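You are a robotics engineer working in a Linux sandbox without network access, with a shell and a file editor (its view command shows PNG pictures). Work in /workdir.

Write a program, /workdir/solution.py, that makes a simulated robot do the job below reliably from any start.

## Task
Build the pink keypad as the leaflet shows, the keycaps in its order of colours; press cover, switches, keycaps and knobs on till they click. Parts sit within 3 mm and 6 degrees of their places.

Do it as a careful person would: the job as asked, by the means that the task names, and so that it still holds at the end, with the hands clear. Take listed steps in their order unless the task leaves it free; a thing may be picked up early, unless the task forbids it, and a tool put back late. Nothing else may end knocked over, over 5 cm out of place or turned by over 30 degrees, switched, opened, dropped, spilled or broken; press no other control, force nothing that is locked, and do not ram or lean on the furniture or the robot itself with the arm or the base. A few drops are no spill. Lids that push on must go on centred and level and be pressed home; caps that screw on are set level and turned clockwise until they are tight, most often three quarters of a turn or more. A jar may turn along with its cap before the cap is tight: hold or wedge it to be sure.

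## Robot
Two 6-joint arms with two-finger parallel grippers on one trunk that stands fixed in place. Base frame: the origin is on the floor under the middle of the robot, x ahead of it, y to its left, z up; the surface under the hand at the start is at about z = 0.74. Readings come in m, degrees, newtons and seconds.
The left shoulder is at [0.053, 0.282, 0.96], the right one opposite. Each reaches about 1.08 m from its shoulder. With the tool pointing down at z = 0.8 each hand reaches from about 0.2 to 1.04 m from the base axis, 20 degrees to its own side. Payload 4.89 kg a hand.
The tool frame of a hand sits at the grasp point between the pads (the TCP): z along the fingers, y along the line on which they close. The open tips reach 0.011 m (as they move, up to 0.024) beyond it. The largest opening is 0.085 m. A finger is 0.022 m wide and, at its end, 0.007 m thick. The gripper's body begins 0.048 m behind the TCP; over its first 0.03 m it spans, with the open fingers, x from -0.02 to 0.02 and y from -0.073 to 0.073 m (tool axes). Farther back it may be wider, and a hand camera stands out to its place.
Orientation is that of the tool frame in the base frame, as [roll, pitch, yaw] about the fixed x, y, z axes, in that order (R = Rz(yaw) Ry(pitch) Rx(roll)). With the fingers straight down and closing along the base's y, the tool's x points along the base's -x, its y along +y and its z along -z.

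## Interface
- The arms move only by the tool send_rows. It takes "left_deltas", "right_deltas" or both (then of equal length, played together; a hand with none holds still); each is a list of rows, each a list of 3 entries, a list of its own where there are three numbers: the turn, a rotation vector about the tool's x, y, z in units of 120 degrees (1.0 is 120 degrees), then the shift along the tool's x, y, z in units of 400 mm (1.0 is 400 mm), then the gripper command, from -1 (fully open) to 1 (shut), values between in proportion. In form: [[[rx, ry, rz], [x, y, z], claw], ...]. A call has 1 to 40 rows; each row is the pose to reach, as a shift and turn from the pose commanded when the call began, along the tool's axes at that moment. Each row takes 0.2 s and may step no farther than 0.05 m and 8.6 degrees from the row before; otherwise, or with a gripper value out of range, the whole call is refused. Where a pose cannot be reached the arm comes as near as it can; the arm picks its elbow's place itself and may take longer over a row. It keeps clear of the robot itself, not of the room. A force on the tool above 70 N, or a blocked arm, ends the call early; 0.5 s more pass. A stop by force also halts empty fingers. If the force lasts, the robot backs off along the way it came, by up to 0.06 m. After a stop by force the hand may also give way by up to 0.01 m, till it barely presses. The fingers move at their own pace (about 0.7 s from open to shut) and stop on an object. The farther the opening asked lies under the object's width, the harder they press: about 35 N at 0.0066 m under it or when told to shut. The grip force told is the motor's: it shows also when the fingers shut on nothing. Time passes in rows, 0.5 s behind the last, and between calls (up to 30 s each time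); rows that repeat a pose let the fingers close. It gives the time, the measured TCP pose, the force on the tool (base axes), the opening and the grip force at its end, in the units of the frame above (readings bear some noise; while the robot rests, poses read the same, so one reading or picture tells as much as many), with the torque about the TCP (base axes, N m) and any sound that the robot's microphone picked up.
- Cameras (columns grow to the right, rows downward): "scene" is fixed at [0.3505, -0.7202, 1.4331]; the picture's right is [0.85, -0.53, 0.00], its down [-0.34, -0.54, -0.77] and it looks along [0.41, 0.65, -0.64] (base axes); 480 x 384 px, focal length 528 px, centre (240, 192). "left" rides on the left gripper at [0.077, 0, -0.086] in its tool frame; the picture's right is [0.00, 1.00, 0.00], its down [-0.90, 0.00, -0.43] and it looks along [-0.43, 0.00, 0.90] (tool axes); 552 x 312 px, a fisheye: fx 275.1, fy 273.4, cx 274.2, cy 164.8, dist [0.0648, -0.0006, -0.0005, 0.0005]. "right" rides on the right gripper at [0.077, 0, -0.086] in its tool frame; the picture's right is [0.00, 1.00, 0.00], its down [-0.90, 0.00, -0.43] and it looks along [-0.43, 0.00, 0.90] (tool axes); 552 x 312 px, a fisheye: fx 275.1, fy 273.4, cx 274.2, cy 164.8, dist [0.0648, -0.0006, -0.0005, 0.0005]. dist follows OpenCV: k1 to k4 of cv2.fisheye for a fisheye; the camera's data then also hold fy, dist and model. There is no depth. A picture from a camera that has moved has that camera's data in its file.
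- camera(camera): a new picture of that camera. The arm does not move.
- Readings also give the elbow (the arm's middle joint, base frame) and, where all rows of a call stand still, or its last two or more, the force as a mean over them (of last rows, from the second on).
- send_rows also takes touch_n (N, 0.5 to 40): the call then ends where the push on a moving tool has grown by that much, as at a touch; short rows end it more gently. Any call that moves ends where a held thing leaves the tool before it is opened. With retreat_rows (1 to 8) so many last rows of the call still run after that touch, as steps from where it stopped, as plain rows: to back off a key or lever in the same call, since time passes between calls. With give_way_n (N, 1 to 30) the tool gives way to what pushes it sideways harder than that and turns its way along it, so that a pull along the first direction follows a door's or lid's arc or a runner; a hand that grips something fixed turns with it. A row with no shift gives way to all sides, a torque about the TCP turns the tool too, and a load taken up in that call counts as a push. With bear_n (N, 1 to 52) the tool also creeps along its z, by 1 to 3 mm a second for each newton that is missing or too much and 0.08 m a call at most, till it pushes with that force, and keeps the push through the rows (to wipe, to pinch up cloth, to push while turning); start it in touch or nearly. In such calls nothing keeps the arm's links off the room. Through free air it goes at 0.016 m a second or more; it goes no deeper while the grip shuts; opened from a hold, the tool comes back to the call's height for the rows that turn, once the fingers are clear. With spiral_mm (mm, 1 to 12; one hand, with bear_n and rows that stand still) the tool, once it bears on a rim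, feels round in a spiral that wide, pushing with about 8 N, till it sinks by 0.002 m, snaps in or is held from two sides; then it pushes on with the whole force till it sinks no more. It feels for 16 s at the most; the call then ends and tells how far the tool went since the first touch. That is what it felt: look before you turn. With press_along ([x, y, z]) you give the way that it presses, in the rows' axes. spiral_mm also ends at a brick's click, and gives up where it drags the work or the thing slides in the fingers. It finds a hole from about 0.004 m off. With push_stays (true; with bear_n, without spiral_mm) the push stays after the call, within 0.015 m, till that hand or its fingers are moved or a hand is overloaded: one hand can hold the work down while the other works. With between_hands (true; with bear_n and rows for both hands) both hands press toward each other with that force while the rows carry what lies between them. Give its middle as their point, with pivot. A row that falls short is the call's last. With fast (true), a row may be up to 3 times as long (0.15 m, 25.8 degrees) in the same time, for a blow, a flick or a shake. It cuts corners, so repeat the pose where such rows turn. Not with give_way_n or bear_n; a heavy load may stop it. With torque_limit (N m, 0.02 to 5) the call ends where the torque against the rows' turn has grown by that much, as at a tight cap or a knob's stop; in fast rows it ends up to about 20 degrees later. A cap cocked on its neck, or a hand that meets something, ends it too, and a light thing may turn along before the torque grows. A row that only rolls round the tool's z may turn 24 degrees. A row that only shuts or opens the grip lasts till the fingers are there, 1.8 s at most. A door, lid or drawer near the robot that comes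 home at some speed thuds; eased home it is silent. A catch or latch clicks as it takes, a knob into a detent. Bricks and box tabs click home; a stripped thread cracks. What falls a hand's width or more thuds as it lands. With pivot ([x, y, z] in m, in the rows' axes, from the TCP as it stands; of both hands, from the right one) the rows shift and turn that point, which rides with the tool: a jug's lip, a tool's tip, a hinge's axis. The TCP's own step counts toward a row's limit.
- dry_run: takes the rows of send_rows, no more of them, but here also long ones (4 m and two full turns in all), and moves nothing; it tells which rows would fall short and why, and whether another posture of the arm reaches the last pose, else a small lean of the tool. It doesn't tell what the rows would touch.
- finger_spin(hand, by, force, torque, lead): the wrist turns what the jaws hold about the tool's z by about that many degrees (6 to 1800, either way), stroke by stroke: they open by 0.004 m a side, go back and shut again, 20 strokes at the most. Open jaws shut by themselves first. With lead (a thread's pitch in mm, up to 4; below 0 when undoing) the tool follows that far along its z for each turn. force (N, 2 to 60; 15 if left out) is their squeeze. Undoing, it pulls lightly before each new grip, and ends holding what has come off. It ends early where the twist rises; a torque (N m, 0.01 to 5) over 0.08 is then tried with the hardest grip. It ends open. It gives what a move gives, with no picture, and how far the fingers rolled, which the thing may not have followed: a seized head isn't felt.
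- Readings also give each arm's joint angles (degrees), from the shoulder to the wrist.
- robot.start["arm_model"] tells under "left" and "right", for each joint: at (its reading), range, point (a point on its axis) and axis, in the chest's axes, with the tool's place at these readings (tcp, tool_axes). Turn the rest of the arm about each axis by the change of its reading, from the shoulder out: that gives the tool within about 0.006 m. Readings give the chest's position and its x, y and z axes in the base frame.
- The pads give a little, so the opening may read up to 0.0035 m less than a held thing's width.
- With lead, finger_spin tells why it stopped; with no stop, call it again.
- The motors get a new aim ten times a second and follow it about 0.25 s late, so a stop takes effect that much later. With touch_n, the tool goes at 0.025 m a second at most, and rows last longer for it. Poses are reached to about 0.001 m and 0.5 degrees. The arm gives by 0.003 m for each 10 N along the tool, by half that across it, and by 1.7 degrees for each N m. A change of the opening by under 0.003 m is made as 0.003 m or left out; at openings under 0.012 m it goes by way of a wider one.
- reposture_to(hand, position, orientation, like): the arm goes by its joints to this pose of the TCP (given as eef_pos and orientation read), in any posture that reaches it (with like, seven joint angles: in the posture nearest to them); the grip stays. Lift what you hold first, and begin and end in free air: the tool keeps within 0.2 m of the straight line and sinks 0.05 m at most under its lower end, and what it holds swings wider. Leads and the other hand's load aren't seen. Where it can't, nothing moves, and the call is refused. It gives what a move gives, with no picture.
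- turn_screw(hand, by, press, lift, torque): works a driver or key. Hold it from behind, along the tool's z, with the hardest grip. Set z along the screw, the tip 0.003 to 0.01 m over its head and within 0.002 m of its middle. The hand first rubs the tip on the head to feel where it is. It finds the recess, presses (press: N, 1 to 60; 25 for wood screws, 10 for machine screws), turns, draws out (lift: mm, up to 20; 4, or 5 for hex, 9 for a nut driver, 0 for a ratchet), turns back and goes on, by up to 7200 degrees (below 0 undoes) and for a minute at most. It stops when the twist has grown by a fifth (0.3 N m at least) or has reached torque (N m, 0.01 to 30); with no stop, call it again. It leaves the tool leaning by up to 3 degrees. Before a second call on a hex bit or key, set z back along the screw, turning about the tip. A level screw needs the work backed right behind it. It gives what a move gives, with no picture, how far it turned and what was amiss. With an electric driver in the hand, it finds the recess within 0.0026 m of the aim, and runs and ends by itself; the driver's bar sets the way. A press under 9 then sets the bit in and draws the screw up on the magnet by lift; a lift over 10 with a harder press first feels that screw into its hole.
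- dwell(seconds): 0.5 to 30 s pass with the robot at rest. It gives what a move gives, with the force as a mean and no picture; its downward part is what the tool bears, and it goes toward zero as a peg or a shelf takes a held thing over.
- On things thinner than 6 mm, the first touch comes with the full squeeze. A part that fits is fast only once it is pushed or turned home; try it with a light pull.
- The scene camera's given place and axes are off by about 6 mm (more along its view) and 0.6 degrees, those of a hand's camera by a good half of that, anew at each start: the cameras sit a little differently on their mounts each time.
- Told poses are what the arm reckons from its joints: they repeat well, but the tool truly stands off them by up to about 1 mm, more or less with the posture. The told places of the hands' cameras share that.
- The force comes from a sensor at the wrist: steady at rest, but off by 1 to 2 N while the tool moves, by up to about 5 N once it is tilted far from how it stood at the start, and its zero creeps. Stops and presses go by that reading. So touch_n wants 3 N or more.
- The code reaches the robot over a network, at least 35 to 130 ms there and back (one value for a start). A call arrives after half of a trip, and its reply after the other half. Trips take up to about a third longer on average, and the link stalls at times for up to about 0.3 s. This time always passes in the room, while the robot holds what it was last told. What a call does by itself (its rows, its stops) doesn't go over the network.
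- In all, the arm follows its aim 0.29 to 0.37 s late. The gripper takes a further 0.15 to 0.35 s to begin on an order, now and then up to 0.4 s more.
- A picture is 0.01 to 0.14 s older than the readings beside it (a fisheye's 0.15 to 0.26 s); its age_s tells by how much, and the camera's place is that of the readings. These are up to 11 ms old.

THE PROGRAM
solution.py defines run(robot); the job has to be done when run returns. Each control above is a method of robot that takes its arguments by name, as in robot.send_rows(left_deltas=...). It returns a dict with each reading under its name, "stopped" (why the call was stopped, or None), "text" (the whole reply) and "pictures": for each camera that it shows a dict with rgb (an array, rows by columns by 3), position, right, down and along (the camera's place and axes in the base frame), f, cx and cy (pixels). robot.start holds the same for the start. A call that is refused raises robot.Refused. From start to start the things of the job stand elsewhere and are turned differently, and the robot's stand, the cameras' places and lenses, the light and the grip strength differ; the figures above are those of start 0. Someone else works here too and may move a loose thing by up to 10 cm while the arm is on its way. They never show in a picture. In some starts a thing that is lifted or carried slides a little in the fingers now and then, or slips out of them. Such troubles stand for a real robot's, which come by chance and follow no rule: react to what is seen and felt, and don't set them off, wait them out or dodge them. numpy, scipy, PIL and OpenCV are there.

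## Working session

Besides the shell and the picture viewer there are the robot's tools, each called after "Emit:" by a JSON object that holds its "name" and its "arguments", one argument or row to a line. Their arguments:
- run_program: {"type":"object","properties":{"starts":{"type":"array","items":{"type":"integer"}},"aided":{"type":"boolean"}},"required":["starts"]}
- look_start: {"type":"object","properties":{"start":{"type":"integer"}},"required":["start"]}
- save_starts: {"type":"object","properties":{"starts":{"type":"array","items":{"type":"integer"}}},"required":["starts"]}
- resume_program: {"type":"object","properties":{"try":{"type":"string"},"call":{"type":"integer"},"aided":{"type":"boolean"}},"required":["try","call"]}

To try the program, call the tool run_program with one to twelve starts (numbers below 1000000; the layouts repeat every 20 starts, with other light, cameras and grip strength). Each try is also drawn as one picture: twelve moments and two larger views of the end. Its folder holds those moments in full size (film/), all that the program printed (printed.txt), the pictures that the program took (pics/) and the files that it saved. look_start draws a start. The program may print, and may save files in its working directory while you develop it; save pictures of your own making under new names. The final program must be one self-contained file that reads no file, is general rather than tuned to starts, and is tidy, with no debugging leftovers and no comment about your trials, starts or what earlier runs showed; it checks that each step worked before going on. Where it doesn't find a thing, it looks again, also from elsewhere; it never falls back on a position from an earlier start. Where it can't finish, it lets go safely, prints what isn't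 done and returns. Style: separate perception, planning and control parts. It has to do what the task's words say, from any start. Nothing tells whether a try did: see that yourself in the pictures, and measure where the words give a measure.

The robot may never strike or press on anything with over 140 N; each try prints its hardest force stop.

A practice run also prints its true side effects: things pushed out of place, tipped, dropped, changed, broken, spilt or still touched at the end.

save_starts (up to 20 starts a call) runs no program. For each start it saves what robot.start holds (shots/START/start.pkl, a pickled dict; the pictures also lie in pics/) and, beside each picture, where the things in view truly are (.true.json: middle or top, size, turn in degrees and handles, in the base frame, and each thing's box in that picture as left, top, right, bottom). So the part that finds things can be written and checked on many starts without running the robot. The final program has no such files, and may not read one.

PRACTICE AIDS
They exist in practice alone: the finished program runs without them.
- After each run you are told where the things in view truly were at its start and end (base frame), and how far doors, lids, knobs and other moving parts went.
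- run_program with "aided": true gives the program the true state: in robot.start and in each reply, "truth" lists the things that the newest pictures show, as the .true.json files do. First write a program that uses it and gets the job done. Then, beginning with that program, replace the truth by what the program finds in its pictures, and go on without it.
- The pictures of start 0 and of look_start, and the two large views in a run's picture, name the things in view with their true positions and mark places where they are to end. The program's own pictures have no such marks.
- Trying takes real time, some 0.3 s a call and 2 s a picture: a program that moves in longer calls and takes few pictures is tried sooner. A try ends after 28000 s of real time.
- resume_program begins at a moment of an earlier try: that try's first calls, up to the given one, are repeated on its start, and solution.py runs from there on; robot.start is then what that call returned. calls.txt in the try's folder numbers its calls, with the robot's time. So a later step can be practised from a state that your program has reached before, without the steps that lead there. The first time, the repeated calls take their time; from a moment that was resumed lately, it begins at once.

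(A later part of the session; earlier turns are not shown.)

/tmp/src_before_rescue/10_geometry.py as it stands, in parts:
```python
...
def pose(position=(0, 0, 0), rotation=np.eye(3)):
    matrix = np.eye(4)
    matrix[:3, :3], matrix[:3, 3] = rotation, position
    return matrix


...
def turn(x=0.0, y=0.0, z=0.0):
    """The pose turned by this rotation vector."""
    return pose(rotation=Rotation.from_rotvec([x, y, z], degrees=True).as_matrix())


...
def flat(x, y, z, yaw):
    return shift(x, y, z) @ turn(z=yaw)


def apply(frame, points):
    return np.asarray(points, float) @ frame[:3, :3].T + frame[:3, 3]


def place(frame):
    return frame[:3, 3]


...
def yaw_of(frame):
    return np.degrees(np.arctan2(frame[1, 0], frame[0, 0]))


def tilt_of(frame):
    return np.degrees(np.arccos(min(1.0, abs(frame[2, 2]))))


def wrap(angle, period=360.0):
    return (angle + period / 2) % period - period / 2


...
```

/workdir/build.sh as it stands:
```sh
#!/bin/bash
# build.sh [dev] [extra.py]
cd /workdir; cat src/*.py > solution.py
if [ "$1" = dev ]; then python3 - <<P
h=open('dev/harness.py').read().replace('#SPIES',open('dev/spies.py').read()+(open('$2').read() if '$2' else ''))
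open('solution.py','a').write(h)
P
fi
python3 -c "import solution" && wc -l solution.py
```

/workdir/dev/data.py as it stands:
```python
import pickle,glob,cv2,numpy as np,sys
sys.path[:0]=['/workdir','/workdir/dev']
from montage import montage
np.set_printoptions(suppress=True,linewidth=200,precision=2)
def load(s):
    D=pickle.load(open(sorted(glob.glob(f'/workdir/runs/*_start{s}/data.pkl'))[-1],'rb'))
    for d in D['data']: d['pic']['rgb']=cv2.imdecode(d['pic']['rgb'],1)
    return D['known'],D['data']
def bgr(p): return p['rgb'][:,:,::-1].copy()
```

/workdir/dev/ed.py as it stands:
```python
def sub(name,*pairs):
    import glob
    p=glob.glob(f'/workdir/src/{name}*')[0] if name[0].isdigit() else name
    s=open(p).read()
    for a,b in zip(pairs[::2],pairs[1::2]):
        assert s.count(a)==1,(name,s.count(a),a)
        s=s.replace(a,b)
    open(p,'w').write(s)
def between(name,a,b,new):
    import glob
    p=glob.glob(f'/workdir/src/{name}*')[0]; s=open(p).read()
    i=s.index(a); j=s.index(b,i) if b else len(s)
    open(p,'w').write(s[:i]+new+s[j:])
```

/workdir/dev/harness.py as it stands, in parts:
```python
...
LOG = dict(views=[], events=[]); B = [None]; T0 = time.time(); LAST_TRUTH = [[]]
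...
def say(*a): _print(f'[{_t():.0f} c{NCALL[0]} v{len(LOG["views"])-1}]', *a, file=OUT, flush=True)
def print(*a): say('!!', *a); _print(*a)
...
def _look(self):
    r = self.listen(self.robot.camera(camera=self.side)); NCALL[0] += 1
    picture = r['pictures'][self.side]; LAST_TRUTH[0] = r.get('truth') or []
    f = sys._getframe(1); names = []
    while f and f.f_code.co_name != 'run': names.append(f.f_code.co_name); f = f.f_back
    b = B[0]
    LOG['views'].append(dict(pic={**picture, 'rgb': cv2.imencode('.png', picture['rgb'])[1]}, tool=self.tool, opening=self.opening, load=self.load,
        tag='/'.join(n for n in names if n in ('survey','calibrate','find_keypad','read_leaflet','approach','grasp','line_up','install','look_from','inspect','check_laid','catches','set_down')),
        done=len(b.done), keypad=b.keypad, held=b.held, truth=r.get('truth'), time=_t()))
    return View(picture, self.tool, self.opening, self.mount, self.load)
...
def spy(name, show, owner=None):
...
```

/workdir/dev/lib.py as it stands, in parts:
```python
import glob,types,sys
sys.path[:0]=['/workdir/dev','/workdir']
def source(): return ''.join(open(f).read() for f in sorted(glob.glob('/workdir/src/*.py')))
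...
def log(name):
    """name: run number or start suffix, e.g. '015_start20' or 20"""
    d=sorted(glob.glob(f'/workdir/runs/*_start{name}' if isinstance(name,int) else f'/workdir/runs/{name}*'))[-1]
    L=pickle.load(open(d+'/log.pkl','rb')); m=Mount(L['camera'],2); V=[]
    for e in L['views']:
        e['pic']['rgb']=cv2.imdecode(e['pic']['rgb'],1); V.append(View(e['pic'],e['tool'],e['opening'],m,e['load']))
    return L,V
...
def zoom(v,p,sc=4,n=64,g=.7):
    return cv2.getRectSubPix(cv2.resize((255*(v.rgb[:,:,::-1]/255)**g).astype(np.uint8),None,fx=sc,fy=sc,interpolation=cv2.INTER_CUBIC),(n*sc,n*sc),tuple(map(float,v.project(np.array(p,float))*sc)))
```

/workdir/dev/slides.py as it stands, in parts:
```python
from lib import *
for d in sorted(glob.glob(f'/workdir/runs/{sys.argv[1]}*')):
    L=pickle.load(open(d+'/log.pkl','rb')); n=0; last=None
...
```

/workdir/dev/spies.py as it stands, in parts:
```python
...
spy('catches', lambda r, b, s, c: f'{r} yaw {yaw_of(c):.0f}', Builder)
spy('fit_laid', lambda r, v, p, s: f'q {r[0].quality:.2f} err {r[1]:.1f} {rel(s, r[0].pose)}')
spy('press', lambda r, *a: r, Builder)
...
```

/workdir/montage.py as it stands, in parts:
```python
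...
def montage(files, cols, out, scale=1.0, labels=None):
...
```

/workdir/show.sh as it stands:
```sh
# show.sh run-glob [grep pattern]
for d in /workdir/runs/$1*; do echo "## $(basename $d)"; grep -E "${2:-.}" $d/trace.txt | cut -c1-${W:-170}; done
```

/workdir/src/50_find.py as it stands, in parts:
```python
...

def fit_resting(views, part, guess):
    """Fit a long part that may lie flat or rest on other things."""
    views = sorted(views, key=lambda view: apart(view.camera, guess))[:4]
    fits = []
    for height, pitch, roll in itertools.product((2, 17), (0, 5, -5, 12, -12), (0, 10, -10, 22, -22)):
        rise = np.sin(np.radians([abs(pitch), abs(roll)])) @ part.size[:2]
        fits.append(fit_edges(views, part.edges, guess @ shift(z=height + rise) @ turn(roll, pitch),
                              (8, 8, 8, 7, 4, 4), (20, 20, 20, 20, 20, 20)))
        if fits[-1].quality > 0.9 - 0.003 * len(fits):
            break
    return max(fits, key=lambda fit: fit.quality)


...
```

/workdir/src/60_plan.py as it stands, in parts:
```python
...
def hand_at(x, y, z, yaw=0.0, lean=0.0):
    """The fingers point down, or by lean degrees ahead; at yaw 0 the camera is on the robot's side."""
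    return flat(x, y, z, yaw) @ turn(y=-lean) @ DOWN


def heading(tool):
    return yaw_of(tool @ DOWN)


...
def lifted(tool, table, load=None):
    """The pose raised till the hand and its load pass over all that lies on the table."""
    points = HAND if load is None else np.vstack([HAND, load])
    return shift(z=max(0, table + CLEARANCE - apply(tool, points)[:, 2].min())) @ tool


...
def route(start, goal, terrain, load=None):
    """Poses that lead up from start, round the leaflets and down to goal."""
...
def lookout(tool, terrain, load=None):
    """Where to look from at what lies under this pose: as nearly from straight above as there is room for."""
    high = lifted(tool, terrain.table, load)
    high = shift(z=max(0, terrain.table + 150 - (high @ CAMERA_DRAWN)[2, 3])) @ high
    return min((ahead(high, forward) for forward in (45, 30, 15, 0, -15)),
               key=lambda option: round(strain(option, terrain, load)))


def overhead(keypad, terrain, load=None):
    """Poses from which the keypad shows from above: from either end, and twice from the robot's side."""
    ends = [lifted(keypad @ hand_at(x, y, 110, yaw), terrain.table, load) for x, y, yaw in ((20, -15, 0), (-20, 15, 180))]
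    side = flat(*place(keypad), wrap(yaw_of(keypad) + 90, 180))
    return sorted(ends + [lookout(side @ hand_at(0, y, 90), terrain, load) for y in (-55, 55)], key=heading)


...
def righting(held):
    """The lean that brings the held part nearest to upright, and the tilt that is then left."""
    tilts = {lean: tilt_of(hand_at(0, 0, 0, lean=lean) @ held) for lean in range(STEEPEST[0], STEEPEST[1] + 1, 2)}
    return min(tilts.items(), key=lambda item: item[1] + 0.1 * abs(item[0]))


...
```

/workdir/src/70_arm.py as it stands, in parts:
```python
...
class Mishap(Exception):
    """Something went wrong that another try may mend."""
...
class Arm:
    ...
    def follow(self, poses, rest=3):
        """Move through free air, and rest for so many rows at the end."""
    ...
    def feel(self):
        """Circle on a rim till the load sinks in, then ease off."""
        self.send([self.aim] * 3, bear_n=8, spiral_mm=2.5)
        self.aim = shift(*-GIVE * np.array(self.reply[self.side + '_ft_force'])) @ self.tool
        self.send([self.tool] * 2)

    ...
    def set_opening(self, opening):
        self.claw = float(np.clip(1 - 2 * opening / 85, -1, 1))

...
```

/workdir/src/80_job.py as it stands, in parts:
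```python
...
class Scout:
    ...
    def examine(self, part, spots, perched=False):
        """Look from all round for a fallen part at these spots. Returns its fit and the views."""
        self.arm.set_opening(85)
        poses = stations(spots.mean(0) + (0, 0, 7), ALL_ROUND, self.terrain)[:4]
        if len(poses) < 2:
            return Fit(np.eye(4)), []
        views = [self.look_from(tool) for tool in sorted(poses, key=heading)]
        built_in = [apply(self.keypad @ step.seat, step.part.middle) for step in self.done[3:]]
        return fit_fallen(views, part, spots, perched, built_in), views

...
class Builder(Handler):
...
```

```bash
cd /workdir; cat > /tmp/e3.py <<'E'
import sys; sys.path.insert(0,'/workdir/dev')
from ed import *
sub('60','''    ends = [lifted(keypad @ hand_at(x, y, 110, yaw), terrain.table, load) for x, y, yaw in ((20, -15, 0), (-20, 15, 180))]
    side = flat(*place(keypad), wrap(yaw_of(keypad) + 90, 180))
    return sorted(ends + [lookout(side @ hand_at(0, y, 90), terrain, load) for y in (-55, 55)], key=heading)
''','''    first, last = (lifted(keypad @ turn(z=yaw) @ hand_at(20, -15, 110), terrain.table, load) for yaw in (0, 180))
    side = flat(*place(keypad), wrap(yaw_of(keypad) + 90, 180))
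    return [first, *(lookout(side @ hand_at(0, y, 90), terrain, load) for y in (-55, 55)), last]
''','from either end, and twice from the robot\'s side.','from one end, twice from the side, from the other end.')
sub('/workdir/dev/harness.py',"'catches','set_down')","'catches','set_down','examine','examine_keypad','pick_fallen')")
E
python3 /tmp/e3.py
cat >> dev/spies.py <<'E'
def true_all(p, name):
    T = [t for t in LAST_TRUTH[0] if name.split()[-1] in t['name'] and (name.split()[0] in t['name'])]
    if not T: return 'true?'
    t = min(T, key=lambda t: norm(np.array(t['centre']) * 1e3 - p))
    return f"true e{norm(np.array(t['centre']) * 1e3 - p):.0f} t{t['tilt']}"
def _ff(r, v, p, spots, loose=False, others=()):
    LOG.setdefault('fallen', []).append(dict(last=len(LOG['views']), n=len(v), part=p.name, spots=spots, loose=loose, others=others, pose=r.pose, q=r.quality))
    return f'{"K" if loose else "T"} q{r.quality:.2f} t{tilt_of(r.pose):.0f} {true_all(apply(r.pose, p.middle), p.name)} at {apply(r.pose, p.middle)}'
spy('fit_fallen', _ff)
spy('strays', lambda r, *a: f'{len(r)} {[place(w)[:2].round() for w in r]}')
spy('rescue_grip', lambda r, p, w, *a: f'w {r[1]:.1f} heading {heading(r[0]):.0f} lean {180 - tilt_of(r[0]):.0f} righting {righting(inv(r[0]) @ w)}')
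spy('fit_resting', lambda r, v, p, g: f'{p.name} q {r.quality:.2f} z {r.pose[2,3]:.0f} tilt {tilt_of(r.pose):.0f}')
E
cat > dev/inject.py <<'E'
RNG = [None]; PLAN = {}
_travel = Builder.travel
def _travel2(self, goal, rest=3):
    arm = self.arm
    if RNG[0] is None:
        RNG[0] = np.random.default_rng(int(arm.robot.start['pictures']['right']['f'] * 1000) + SEED)
    rng = RNG[0]; caller = sys._getframe(2).f_code.co_name if sys._getframe(1).f_code.co_name == 'look_from' else sys._getframe(1).f_code.co_name
    if caller == '<listcomp>': caller = sys._getframe(3).f_code.co_name
    if arm.load is not None and caller in ('line_up', 'catches') and not PLAN.get((len(self.done), self.handled.part.name)):
        kind = self.handled.part.name.split()[-1]
        if rng.random() < CHANCE[kind]:
            PLAN[len(self.done), self.handled.part.name] = True
            poses = route(arm.aim, goal, self.terrain, arm.load)
            k = len(poses) if rng.random() < .4 else rng.integers(1, len(poses) + 1)
            if k > 2: arm.follow(poses[:k - 2], 0)
            load, arm.load = arm.load, None
            arm.set_opening(arm.opening + 25); arm.follow((poses[max(0, k - 2):] + [poses[-1]] * 5)[:5], 0)
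            arm.parted = arm.tool; say('!! INJECT', kind)
            raise Mishap('injected')
    _travel(self, goal, rest)
Builder.travel = _travel2
E
cat > dev/rep.py <<'E'
# rep.py RUNPREFIX [v]: one compact report for each try
import sys,glob,re
verbose=len(sys.argv)>2
for d in sorted(glob.glob(f'/workdir/runs/{sys.argv[1]}*')):
    out=[]
    for l in open(d+'/trace.txt'):
        m=re.match(r'\[(\d+) c(\d+) v(-?\d+)\] +(.*)',l)
        if not m: out.append(l.strip()[:150]+'\n'); continue
        t,c,v,x=m.groups()
        if 'injected' in x: continue
        if 'INJECT' in x: out.append(f'\n  INJ({x.split()[-1]} c{c})')
        elif x.startswith('!!'): out.append(f'<c{c} v{v}{x[2:90]}>')
        elif x.startswith('touch foot'):
            if verbose: out.append(x.split()[2][:-1])
        elif x.startswith('install'): out.append(''.join(w[:2] for w in x.split()[2:-2])+'|')
        elif 'spiral_mm' in x: out.append('SP')
        elif 'left the tool' in x: out.append(f'\n  DROP(c{c})')
        elif x.startswith('catches'): out.append(x.split()[1][0])
        elif x.startswith('press'): out.append('PRESS'+x.split()[1][0])
        elif x.startswith('fit_laid'): out.append('laid(%s %s)'%tuple(x.split()[2:5:2]))
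        elif 'NONE' in x: out.append(f'none(v{v})')
        elif x.startswith('measure_keypad False'): out.append(f'LOST(v{v})')
        elif x.startswith('calibrate') and 'FAIL' in x: out.append('CALFAIL')
        elif x.startswith('survey') and int(v)>10: out.append('S')
        elif x.startswith('fit_fallen'): out.append('['+x[11:].split(' at ')[0].replace('true ','/')+f' v{v}]')
        elif x.startswith('strays'): out.append('n'+x.split()[1])
        elif x.startswith('fit_resting') and (float(x.split()[3])<.8 or float(x.split()[7])>3): out.append('rest(%s)'%' '.join(x.split()[1:8:2]))
    print(d.split('/')[-1],' '.join(out))
E
(echo "SEED = 1; CHANCE = dict(battery=.25, board=.2, cover=.15, switch=.2, keycap=.2, knob=.4)"; cat dev/inject.py) > dev/x3.py; ./build.sh dev dev/x3.py
```

```text
1775 solution.py
```

Emit:
{"name": "run_program", "arguments": {
  "starts": [21,22,27,32],
  "aided": true
}}

```text
start 21: the program ran to its end; ended at 2665 s after 1478 calls; force stops 0; side effects: none; picture: runs/026_start21/film.png
truly, at the start (base frame, m): keypad case middle [0.661, -0.071, 0.75], turned -91.0 degrees; keypad battery middle [0.409, -0.23, 0.745], turned 129.0 degrees; keypad board middle [0.468, -0.046, 0.759], turned -111.0 degrees; keypad cover middle [0.587, -0.079, 0.746], turned -91.0 degrees; key switch middle [0.734, -0.105, 0.748], turned -24.0 degrees; white keycap middle [0.686, -0.296, 0.745], turned 42.0 degrees; key switch middle [0.782, -0.052, 0.748], turned -72.0 degrees; yellow keycap middle [0.798, -0.301, 0.745], turned 5.0 degrees; key switch middle [0.62, 0.21, 0.748], turned -177.0 degrees; teal keycap middle [0.833, -0.346, 0.745], turned 145.0 degrees; key switch middle [0.386, 0.063, 0.748],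 turned -160.0 degrees; purple keycap middle [0.619, -0.256, 0.745], turned 84.0 degrees; key switch middle [0.717, 0.082, 0.748], turned 43.0 degrees; red keycap middle [0.676, -0.218, 0.745], turned 104.0 degrees; green keycap middle [0.7, -0.369, 0.745], turned 30.0 degrees; silver knob middle [0.743, -0.191, 0.748], turned 45.0 degrees
truly, at the end (base frame, m): keypad case middle [0.666, -0.072, 0.75], turned -90.0 degrees; keypad battery middle [0.668, -0.072, 0.75], turned -89.0 degrees; keypad board middle [0.668, -0.071, 0.766], turned -89.0 degrees; keypad cover middle [0.668, -0.072, 0.758], turned -90.0 degrees; key switch middle [0.669, -0.127, 0.766], turned -179.0 degrees; white keycap middle [0.668, -0.017, 0.775], turned 74.0 degrees; key switch middle [0.668, -0.061, 0.766], turned -89.0 degrees; yellow keycap middle [0.668, -0.039, 0.775], turned 56.0 degrees; key switch middle [0.668, -0.039, 0.766], turned -180.0 degrees; teal keycap middle [0.668, -0.061, 0.775], turned -170.0 degrees; key switch middle [0.668, -0.083, 0.766], turned -179.0 degrees; purple keycap middle [0.668, -0.083, 0.775], turned -96.0 degrees; key switch middle [0.668, -0.105, 0.766], turned 0.0 degrees; red keycap middle [0.668, -0.105, 0.775], turned -153.0 degrees; green keycap middle [0.669, -0.127, 0.775], turned -173.0 degrees; silver knob middle [0.669, -0.154, 0.775], turned 161.0 degrees
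yellow keycap: injected
yellow keycap: it slipped out of the fingers
switch: it slipped out of the fingers
switch: the fingers met something
switch: the fingers met something
switch: the fingers met something
switch: the fingers met something
switch: the fingers met something
switch: the fingers met something
switch: injected
switch: injected
switch: the fingers did not close on it
white keycap: it slipped out of the fingers
white keycap: injected
white keycap: the arm fell short
white keycap: the arm fell short
white keycap: the arm fell short
white keycap: the arm fell short
white keycap: the arm fell short
red keycap: injected
green keycap: injected
knob: injected
knob: injected
END done 17 real 1479

start 22: the program ran to its end; ended at 1027 s after 590 calls; force stops 0; side effects: none; picture: runs/026_start22/film.png
truly, at the start (base frame, m): keypad case middle [0.692, -0.067, 0.75], turned -94.0 degrees; keypad battery middle [0.786, -0.266, 0.745], turned 0.0 degrees; keypad board middle [0.492, 0.187, 0.757], turned -167.0 degrees; keypad cover middle [0.492, 0.006, 0.746], turned 79.0 degrees; key switch middle [0.719, -0.259, 0.748], turned 138.0 degrees; white keycap middle [0.986, -0.302, 0.745], turned -14.0 degrees; key switch middle [0.816, -0.059, 0.748], turned -14.0 degrees; yellow keycap middle [0.59, -0.266, 0.745], turned -85.0 degrees; key switch middle [0.746, 0.084, 0.748], turned 32.0 degrees; teal keycap middle [0.798, -0.204, 0.745], turned -157.0 degrees; key switch middle [0.547, 0.17, 0.748], turned -38.0 degrees; purple keycap middle [0.851, -0.292, 0.745], turned 115.0 degrees; key switch middle [0.495, 0.163, 0.748], turned 12.0 degrees; red keycap middle [0.616, -0.143, 0.745], turned 38.0 degrees; key switch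 middle [0.503, 0.289, 0.748], turned 115.0 degrees; green keycap middle [0.753, -0.221, 0.745], turned -89.0 degrees
truly, at the end (base frame, m): keypad case middle [0.692, -0.067, 0.75], turned -94.0 degrees; keypad battery middle [0.695, -0.068, 0.75], turned 86.0 degrees; keypad board middle [0.694, -0.067, 0.766], turned -94.0 degrees; keypad cover middle [0.695, -0.067, 0.758], turned -94.0 degrees; key switch middle [0.699, -0.012, 0.766], turned -4.0 degrees; white keycap middle [0.986, -0.302, 0.745], turned -14.0 degrees; key switch middle [0.816, -0.059, 0.748], turned -14.0 degrees; yellow keycap middle [0.4, 0.11, 0.745], turned -117.0 degrees; key switch middle [0.746, 0.084, 0.748], turned 32.0 degrees; teal keycap middle [0.798, -0.204, 0.745], turned -157.0 degrees; key switch middle [0.697, -0.034, 0.766], turned 86.0 degrees; purple keycap middle [0.851, -0.292, 0.745], turned 115.0 degrees; key switch middle [0.696, -0.056, 0.766], turned -5.0 degrees; red keycap middle [0.616, -0.143, 0.745], turned 38.0 degrees; key switch middle [0.529, -0.118, 0.748], turned -56.0 degrees; green keycap middle [0.753, -0.221, 0.745], turned -89.0 degrees
yellow keycap: injected
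yellow keycap: it slipped out of the fingers
yellow keycap: it slipped out of the fingers
switch: injected
switch: injected
switch: the arm fell short
switch: the arm fell short
switch: the arm fell short
switch: the arm fell short
switch: the arm fell short
switch: the arm fell short
switch: the arm fell short
Stopped because the switch would not go in. Not done: switch, switch, switch, white keycap, yellow keycap, teal keycap, purple keycap, red keycap, green keycap, knob, knob.
END done 6 real 609

start 27: the program ran to its end; ended at 1274 s after 724 calls; force stops 0; side effects: none; picture: runs/026_start27/film.png
truly, at the start (base frame, m): keypad case middle [0.609, -0.129, 0.75], turned -86.0 degrees; keypad battery middle [0.716, -0.167, 0.745], turned 40.0 degrees; keypad board middle [0.455, 0.017, 0.75], turned 18.0 degrees; keypad cover middle [0.526, -0.172, 0.746], turned -89.0 degrees; key switch middle [0.505, 0.177, 0.748], turned 152.0 degrees; white keycap middle [0.758, -0.275, 0.745], turned 38.0 degrees; key switch middle [0.389, -0.158, 0.748], turned 164.0 degrees; yellow keycap middle [0.625, -0.353, 0.745], turned -71.0 degrees; key switch middle [0.73, -0.119, 0.748], turned 175.0 degrees; teal keycap middle [0.42, -0.279, 0.745], turned -123.0 degrees; key switch middle [0.391, -0.195, 0.748], turned 154.0 degrees; purple keycap middle [0.878, -0.411, 0.745], turned 18.0 degrees; key switch middle [0.404, -0.112, 0.748], turned -40.0 degrees; red keycap middle [0.725, -0.442, 0.745], turned -128.0 degrees; key switch middle [0.564, 0.108, 0.748], turned 55.0 degrees; green keycap middle [0.449, -0.158, 0.745], turned -157.0 degrees
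truly, at the end (base frame, m): keypad case middle [0.61, -0.129, 0.75], turned -86.0 degrees; keypad battery middle [0.612, -0.128, 0.75], turned -86.0 degrees; keypad board middle [0.613, -0.129, 0.766], turned -86.0 degrees; keypad cover middle [0.612, -0.128, 0.758], turned -86.0 degrees; key switch middle [0.609, -0.073, 0.766], turned -176.0 degrees; white keycap middle [0.758, -0.275, 0.745], turned 38.0 degrees; key switch middle [0.389, -0.158, 0.748], turned 164.0 degrees; yellow keycap middle [0.431, -0.019, 0.745], turned -140.0 degrees; key switch middle [0.73, -0.119, 0.748], turned 175.0 degrees; teal keycap middle [0.42, -0.279, 0.745], turned -123.0 degrees; key switch middle [0.61, -0.095, 0.766], turned -87.0 degrees; key switch middle [0.611, -0.117, 0.766], turned -86.0 degrees; red keycap middle [0.725, -0.442, 0.745], turned -128.0 degrees; key switch middle [0.611, -0.14, 0.768], turned 47.0 degrees; green keycap middle [0.449, -0.158, 0.745], turned -157.0 degrees; silver knob middle [0.573, -0.354, 0.748], turned 81.0 degrees
yellow keycap: injected
switch: injected
switch: injected
switch: the fingers did not close on it
switch: the fingers did not close on it
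switch: the fingers did not close on it
switch: the fingers did not close on it
switch: the fingers did not close on it
switch: the fingers did not close on it
switch: the fingers did not close on it
Stopped because the switch would not go in. Not done: switch, switch, switch, white keycap, yellow keycap, teal keycap, purple keycap, red keycap, green keycap, knob, knob.
END done 6 real 743

start 32: the program ran to its end; ended at 1236 s after 723 calls; force stops 0; side effects: none; picture: runs/026_start32/film.png
truly, at the start (base frame, m): keypad case middle [0.716, -0.181, 0.75], turned -86.0 degrees; keypad battery middle [0.823, -0.195, 0.745], turned 61.0 degrees; keypad board middle [0.609, -0.151, 0.761], turned 72.0 degrees; keypad cover middle [0.619, -0.178, 0.746], turned -89.0 degrees; key switch middle [0.663, 0.224, 0.748], turned -91.0 degrees; white keycap middle [0.502, -0.21, 0.745], turned -100.0 degrees; key switch middle [0.686, -0.005, 0.748], turned -138.0 degrees; yellow keycap middle [0.857, -0.4, 0.745], turned -6.0 degrees; key switch middle [0.722, 0.018, 0.748], turned -176.0 degrees; teal keycap middle [0.895, -0.423, 0.745], turned -29.0 degrees; key switch middle [0.619, 0.156, 0.748], turned -140.0 degrees; purple keycap middle [0.544, -0.322, 0.745], turned -21.0 degrees; key switch middle [0.488, -0.056, 0.748], turned 162.0 degrees; red keycap middle [0.833, -0.271, 0.745], turned 13.0 degrees; key switch middle [0.801, -0.097, 0.748], turned 169.0 degrees; green keycap middle [0.45, -0.327, 0.745], turned 41.0 degrees
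truly, at the end (base frame, m): keypad case middle [0.716, -0.18, 0.75], turned -86.0 degrees; keypad battery middle [0.718, -0.18, 0.75], turned -86.0 degrees; keypad board middle [0.719, -0.18, 0.766], turned -86.0 degrees; keypad cover middle [0.719, -0.18, 0.758], turned -86.0 degrees; key switch middle [0.716, -0.147, 0.766], turned -176.0 degrees; white keycap middle [0.455, -0.259, 0.745], turned -96.0 degrees; key switch middle [0.718, -0.169, 0.766], turned -176.0 degrees; yellow keycap middle [0.599, 0.014, 0.745], turned -80.0 degrees; key switch middle [0.722, -0.233, 0.769], turned 20.0 degrees; teal keycap middle [0.895, -0.423, 0.745], turned -29.0 degrees; key switch middle [0.715, -0.125, 0.766], turned -176.0 degrees; purple keycap middle [0.544, -0.322, 0.745], turned -21.0 degrees; key switch middle [0.719, -0.191, 0.766], turned 4.0 degrees; red keycap middle [0.833, -0.271, 0.745], turned 13.0 degrees; key switch middle [0.721, -0.213, 0.766], turned -177.0 degrees; green keycap middle [0.45, -0.327, 0.745], turned 41.0 degrees
yellow keycap: injected
switch: injected
switch: it slipped out of the fingers
switch: the arm fell short
switch: the arm fell short
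switch: the arm fell short
switch: the arm fell short
switch: the arm fell short
switch: it slipped out of the fingers
switch: injected
switch: the arm fell short
switch: the arm fell short
switch: the arm fell short
switch: the arm fell short
switch: the arm fell short
switch: the arm fell short
switch: the arm fell short
switch: the arm fell short
Stopped because the switch would not go in. Not done: switch, white keycap, yellow keycap, teal keycap, purple keycap, red keycap, green keycap, knob, knob.
END done 8 real 725
```

```bash
cd /workdir; python3 dev/rep.py 026 | cut -c1-700; grep -h -B3 "fell short" runs/026_start22/trace.txt | head -12 | cut -c1-400
```

```text
026_start21 laid(0.79 0.5) ba| rest(board 0.83 748 5) laid(0.64 0.4) bo| 
  INJ(keycap c113) S n23 [T q0.71 t90 /e1 t90 v52] [T q0.79 t180 /e0 t180 v57] [T q0.72 t90 /e1 t90 v62] [T q0.62 t0 /e1 t0 v68] 
  DROP(c208) <c208 v70 yellow keycap: it slipped out of the fingers> S n25 [T q0.76 t180 /e0 t180 v83] [T q0.72 t90 /e0 t90 v88] [T q0.62 t0 /e0 t0 v95] F T co| 
  DROP(c336) <c336 v107 switch: it slipped out of the fingers> S n27 [T q0.45 t99 /e1 t99 v120] <c366 v120 switch: the fingers met something> S n45 [T q0.45 t99 /e1 t99 v133] <c396 v133 switch: the fingers met something> S n41 [T q0.44 t99 /e1 t99 v146] <c426 v146 switch: the fingers met something> S n33 [T q0.44 t99 /e1 t99 v159] <c456 v159 switch: the fingers met something> S n44 [T q0.47 t99 /e1 t99 v172] <c486 v172 switch: the fingers met something> S n45 [T q0.47 t99 /e1 t99 v185] <c516 v185 switch: the fingers met something> S n33 [T q0.47 t99 /e1 t99 v198] [T q0.49 t99 /e1 t99 v203] [T q0.44 t0 /e0 t0 v208] sw| 
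  INJ(switch c612) S n50 [T q0.16 t136 /e470 t0 v227] [T q0.13 t136 /e466 t0 v231] [T q0.14 t136 /e465 t0 v235] [K q0.26 t0 /e10 t0 v239] [K q0.20 t168 /e16 t0 v243] [K q0.15 t176 /e88 t0 v247] sw| sw| 
  INJ(switch c738) S n45 [T q0.14 t136 /e347 t0 v271] [T q0.17 t136 /e353 t0 v275] [T q0.14 t136 /e357 t0 v279] [K q0.28 t0 /e9 t0 v283] [K q0.26 t73 /e10 t0 v287] [K q0.49 t0 /e1 t0 v291] <c816 v291 switch: the fingers did not close on it> S n31 [K q0.27 t9 /e11 t0 v304] [K q0.24 t33 /e15 t0 v308] [K q0.52 t3 /e1 t0 v312] [T q0.48 t0 /e1 t0 v317] sw| sw| sw| 
  DROP(c950) <c950 v331 white keycap: it slipped out of the fingers> S n45 [T q0.64 t0 /e0 t0 v344] 
  INJ(keycap c988) S n55 [T q0.74 t180 /e0 t180 v360] [T q0.58 t90 /e0 t90 v365] <c1052 v367 white keycap: the arm fell short> <c1054 v367 white keycap: the arm fell short> <c1056 v367 white keycap: the arm fell short> <c1058 v367 white keycap: the arm fell short> <c1060 v367 white keycap: the arm fell short> S n34 [T q0.66 t0 /e0 t0 v380] whke| yeke| teke| puke| 
  INJ(keycap c1176) S n17 [T q0.57 t0 /e0 t0 v411] reke| 
  INJ(keycap c1237) S n6 [T q0.54 t0 /e0 t0 v431] grke| 
  INJ(knob c1297) S n31 [T q0.50 t0 true? v450] kn| none(v457) S n47 
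  INJ(knob c1383) S n50 [T q0.53 t90 /e2 t0 v482] [T q0.40 t90 /e1 t90 v487] [T q0.51 t0 /e1 t0 v492] kn| <c1478 v500 END done 17 real 1479>
026_start22 laid(0.86 0.9) ba| rest(board 0.82 749 22) laid(0.73 0.9) bo| 
  INJ(keycap c111) S n5 [T q0.72 t90 /e1 t90 v52] [T q0.79 t180 /e1 t180 v58] [T q0.73 t90 /e1 t90 v63] [T q0.62 t0 /e1 t0 v68] 
  DROP(c206) <c206 v70 yellow keycap: it slipped out of the fingers> S n3 [T q0.84 t180 /e1 t180 v83] 
  DROP(c238) <c238 v83 yellow keycap: it slipped out of the fingers> S n1 [T q0.79 t180 /e1 t180 v96] [T q0.73 t90 /e1 t90 v101] [T q0.85 t180 /e1 t180 v106] [T q0.73 t90 /e1 t90 v111] [T q0.68 t0 /e0 t0 v116] T F co| sw| 
  INJ(switch c427) S n54 [T q0.14 t136 /e436 t99 v146] [T q0.52 t99 /e1 t99 v150] [T q0.43 t0 /e1 t0 v155] sw| sw| 
  INJ(switch c534) S n46 <c561 v177 switch: the arm fell short> <c563 v177 switch: the arm fell short> <c565 v177 switch: the arm fell short> <c567 v177 switch: the arm fell short> <c569 v177 switch: the arm fell short> <c571 v177 switch: the arm fell short> <c573 v177 switch: the arm fell short> <c573 v177 Stopped because the switch would not go in. Not done: switch, switch, switch, white key> <c590 v177 END done 6 real 609>
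026_start27 laid(0.77 0.5) ba| laid(0.64 1.4) bo| 
  INJ(keycap c115) S n18 [T q0.71 t0 /e0 t0 v54] F T co| sw| 
  INJ(switch c225) S n51 [K q0.24 t2 /e10 t0 v84] [K q0.65 t76 /e2 t75 v88] [K q0.17 t113 /e35 t75 v92] [T q0.44 t0 /e1 t0 v99] sw| sw| 
  INJ(switch c346) S n30 [K q0.28 t62 /e11 t0 v123] [K q0.68 t105 /e1 t110 v127] [K q0.24 t107 /e13 t110 v131] <c396 v131 switch: the fingers did not close on it> S n42 [K q0.27 t87 /e10 t0 v144] [K q0.67 t94 /e1 t106 v148] [K q0.21 t157 /e16 t106 v152] <c446 v152 switch: the fingers did not close on it> S n46 [T q0.08 t76 /e353 t105 v165] [T q0.07 t136 /e57 t0 v168] [K q0.27 t159 /e11 t0 v172] [K q0.71 t100 /e1 t105 v176] [K q0.23 t134 /e10 t105 v180] <c513 v180 switch: the fingers did not close on it> S n29 [T q0.11 t136 /e405 t0 v193] [K q0.29 t82 /e10 t0 v197] [K q0.71 t89 /e1 t92 v201] [K q0.25 t149 /e10 t92 v205] <c572 v205 switch: the fingers did not close on it> S n40 [K q0.29 t54 /e
026_start32 laid(0.82 1.3) ba| laid(0.65 0.6) bo| rest(cover 0.67 740 3) 
  INJ(keycap c116) S n6 [T q0.70 t0 /e1 t0 v53] F T co| sw| none(v68) 
  INJ(switch c236) S n42 [T q0.11 t136 /e240 t0 v84] [T q0.12 t136 /e282 t0 v88] [T q0.47 t76 /e1 t75 v92] [T q0.44 t0 /e1 t0 v97] sw| none(v102) none(v103) 
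  DROP(c331) <c331 v105 switch: it slipped out of the fingers> S n29 [T q0.13 t136 /e372 t0 v118] <c363 v118 switch: the arm fell short> <c365 v118 switch: the arm fell short> <c367 v118 switch: the arm fell short> <c369 v118 switch: the arm fell short> <c371 v118 switch: the arm fell short> S n46 [T q0.12 t136 /e231 t0 v131] [T q0.13 t180 /e252 t0 v135] [T q0.12 t136 /e237 t0 v139] [T q0.17 t136 /e233 t0 v143] [K q0.26 t50 /e10 t0 v147] [K q0.26 t90 /e10 t0 v151] [K q0.14 t165 /e65 t0 v155] none(v156) sw| 
  DROP(c485) <c485 v162 switch: it slipped out of the fingers> S n42 [T q0.11 t136 /e243 t0 v175] [T q0.12 t180 /e296 t0 v179] [T q0.13 t136 /e285 t0 v183] [T q0.12 t99 /e270 t0 v187] [K q0.28 t6 /e10 t0 v191] [K q0.27 t6 /e10 t0 v195] [K q0.13 t99 /e42 t0 v199] none(v200) 
  INJ(switch c582) S n31 [T q0.44 t0 /e1 t0 v216] sw| sw| none(v225) none(v226) none(v227) S n46 [T q0.18 t136 /e471 t0 v240] [T q0.12 t180 /e433 t0 v244] <c693 v244 switch: the arm fell short> <c695 v244 switch: the arm fell short> <c697 v244 switch: the arm fell short> <c699 v244 switch: the arm fell short> <c701 v244 switch: the arm fell short> <c703 v244 switch: the arm fell short> <c705 v244 switch: the arm fell short> <c707 v244 switch: the arm fell short> <c707 v244 Stopped because the switch would not go in. Not done: switch, white keycap, yellow keyc> <c723 v244 END done 8 real 725>
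[977 c554 v175] strays 46 [array([675.,  23.]), array([ 292., -310.]), array([ 292., -294.]), array([670., -42.]), array([ 588., -404.]), array([698., -58.]), array([ 590., -500.]), array([702., -33.]), array([704., -13.]), array([674.,   9.]), array([ 286., -207.]), array([674., -18.]), array([ 292., -326.]), array([ 670., -168.]), array([ 704., -170.]), array([ 590., -514.]), array([ 666., -103.
[992 c560 v177]    send {} z 836.2 err [-10.04  -6.8    4.84] F [0.2, -0.7, 0.1] w 85.0 
[993 c561 v177]    send {} z 831.5 err [-9.75 -6.47  5.  ] F [-0.3, -0.2, 0.6] w 85.0 
[993 c561 v177] !! switch: the arm fell short
[994 c562 v177]    send {} z 831.6 err [-9.9  -6.6   4.91] F [0.0, -0.4, 0.3] w 85.0 
[995 c563 v177]    send {} z 825.8 err [-9.26 -6.3   5.02] F [-0.4, -1.2, 0.1] w 85.0 
[995 c563 v177] !! switch: the arm fell short
[996 c564 v177]    send {} z 825.8 err [-9.3  -6.22  5.02] F [-0.3, -0.8, 0.3] w 85.0 
[998 c565 v177]    send {} z 818.9 err [-9.74 -6.38  5.4 ] F [0.1, -1.2, -0.4] w 85.0 
[998 c565 v177] !! switch: the arm fell short
[999 c566 v177]    send {} z 818.9 err [-9.65 -6.35  5.42] F [0.1, -1.1, -0.5] w 85.0 
[1000 c567 v177]    send {} z 812.7 err [-9.76 -6.78  4.53] F [0.5, -1.1, -0.2] w 85.0 
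```

```bash
cd /workdir; grep -n -E "c(35[0-9]|36[0-6]) " runs/026_start21/trace.txt | cut -c1-230 | tail -8; echo; grep -E "c10(4[0-9]|5[0-2]) " runs/026_start21/trace.txt | cut -c1-230; echo; grep -E "c(39[0-6]|44[0-6]) " runs/026_start27/trace.txt | cut -c1-230; cd dev; rm -f ../viz/a.png; cat > z3.py <<'E'
from lib import *
ims=[];lab=[]
for run,last in (('026_start21',120),('026_start27',127),('026_start27',205),('026_start32',147),('026_start32',191),('026_start21',291)):
    L,V=log(run); f=[f for f in L['fallen'] if f['last']==last+1][0]
    for v in V[last+1-f['n']:last+1]:
        ims.append(zoom(v,place(f['pose'])+(0,0,4),2,110)); lab.append(f'{run[-2:]} v{last}')
montage(ims,4,'../viz/a.png',1,lab)
E
python3 z3.py
```

```text
122:[646 c356 v116] survey 
123:[646 c356 v116] strays 27 [array([630., -58.]), array([667., -68.]), array([666., -45.]), array([ 644., -171.]), array([ 640., -156.]), array([ 666., -116.]), array([642.,  26.]), array([641.,   6.]), array([666., -93.]), arra
124:[665 c364 v120] fit_fallen T q0.45 t99 true e1 t99 at [629.2  -60.59 747.73]
125:[665 c364 v120] rescue_grip w 16.6 heading -178 lean 20 righting (-58, np.float64(91.2029801918592))
126:[672 c366 v120]    send {'touch_n': 5} z 778.0 err [-3.62 -0.19 -9.29] F [0.4, -1.0, -0.4] w 29.1 stop
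127:[672 c366 v120] !! switch: the fingers met something

[1922 c1046 v367]    send {'touch_n': 4.0} z 762.0 err [ 4.89  0.16 -3.27] F [-2.4, 1.0, -0.3] w 18.0 stop
[1922 c1046 v367] touch foot -19.82 over seat
[1928 c1049 v367]    send {} z 818.0 err [-0.57 -4.2   8.06] F [-0.8, 0.3, -1.8] w 85.3 
[1932 c1050 v367]    send {} z 828.6 err [-3.22 -5.11  8.56] F [-0.8, 0.5, -0.7] w 85.3 
[1934 c1051 v367]    send {} z 815.3 err [ 28.11 -47.96  18.86] F [-0.8, 0.5, -0.5] w 85.3 
[1938 c1052 v367]    send {} z 800.3 err [ 27.85 -47.59  18.32] F [-1.1, 1.7, -0.2] w 85.3 
[1938 c1052 v367] !! white keycap: the arm fell short

[644 c391 v131] fit_fallen K q0.24 t107 true e13 t110 at [ 615.11 -147.71  776.08]
[644 c391 v131] rescue_grip w 18.4 heading -30 lean 0 righting (-58, np.float64(46.82696253141246))
[652 c394 v131]    send {'touch_n': 5} z 799.3 err [-0.13  0.49 -0.25] F [-0.6, -0.6, 0.4] w 31.7 
[654 c395 v131]    send {} z 802.8 err [-0.71  0.48 -3.75] F [-0.2, -0.4, 7.9] w 0.0 
[656 c396 v131]    send {} z 803.0 err [-0.67  0.34 -3.95] F [-0.7, -0.4, 0.0] w 30.1 
[656 c396 v131] !! switch: the fingers did not close on it
[737 c441 v152] fit_fallen K q0.21 t157 true e16 t106 at [ 615.6  -151.38  776.72]
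[737 c441 v152] rescue_grip w 19.9 heading -26 lean 0 righting (-58, np.float64(36.293236205462435))
[746 c444 v152]    send {'touch_n': 5} z 799.0 err [ 0.15 -0.05  0.  ] F [-0.2, -0.5, 0.6] w 33.3 
[748 c445 v152]    send {} z 802.6 err [ 0.01  0.8  -3.6 ] F [-0.6, 0.5, 8.0] w 0.0 
[750 c446 v152]    send {} z 802.9 err [ 0.01  0.8  -3.9 ] F [-0.3, -0.2, 0.1] w 30.7 
[750 c446 v152] !! switch: the fingers did not close on it
```

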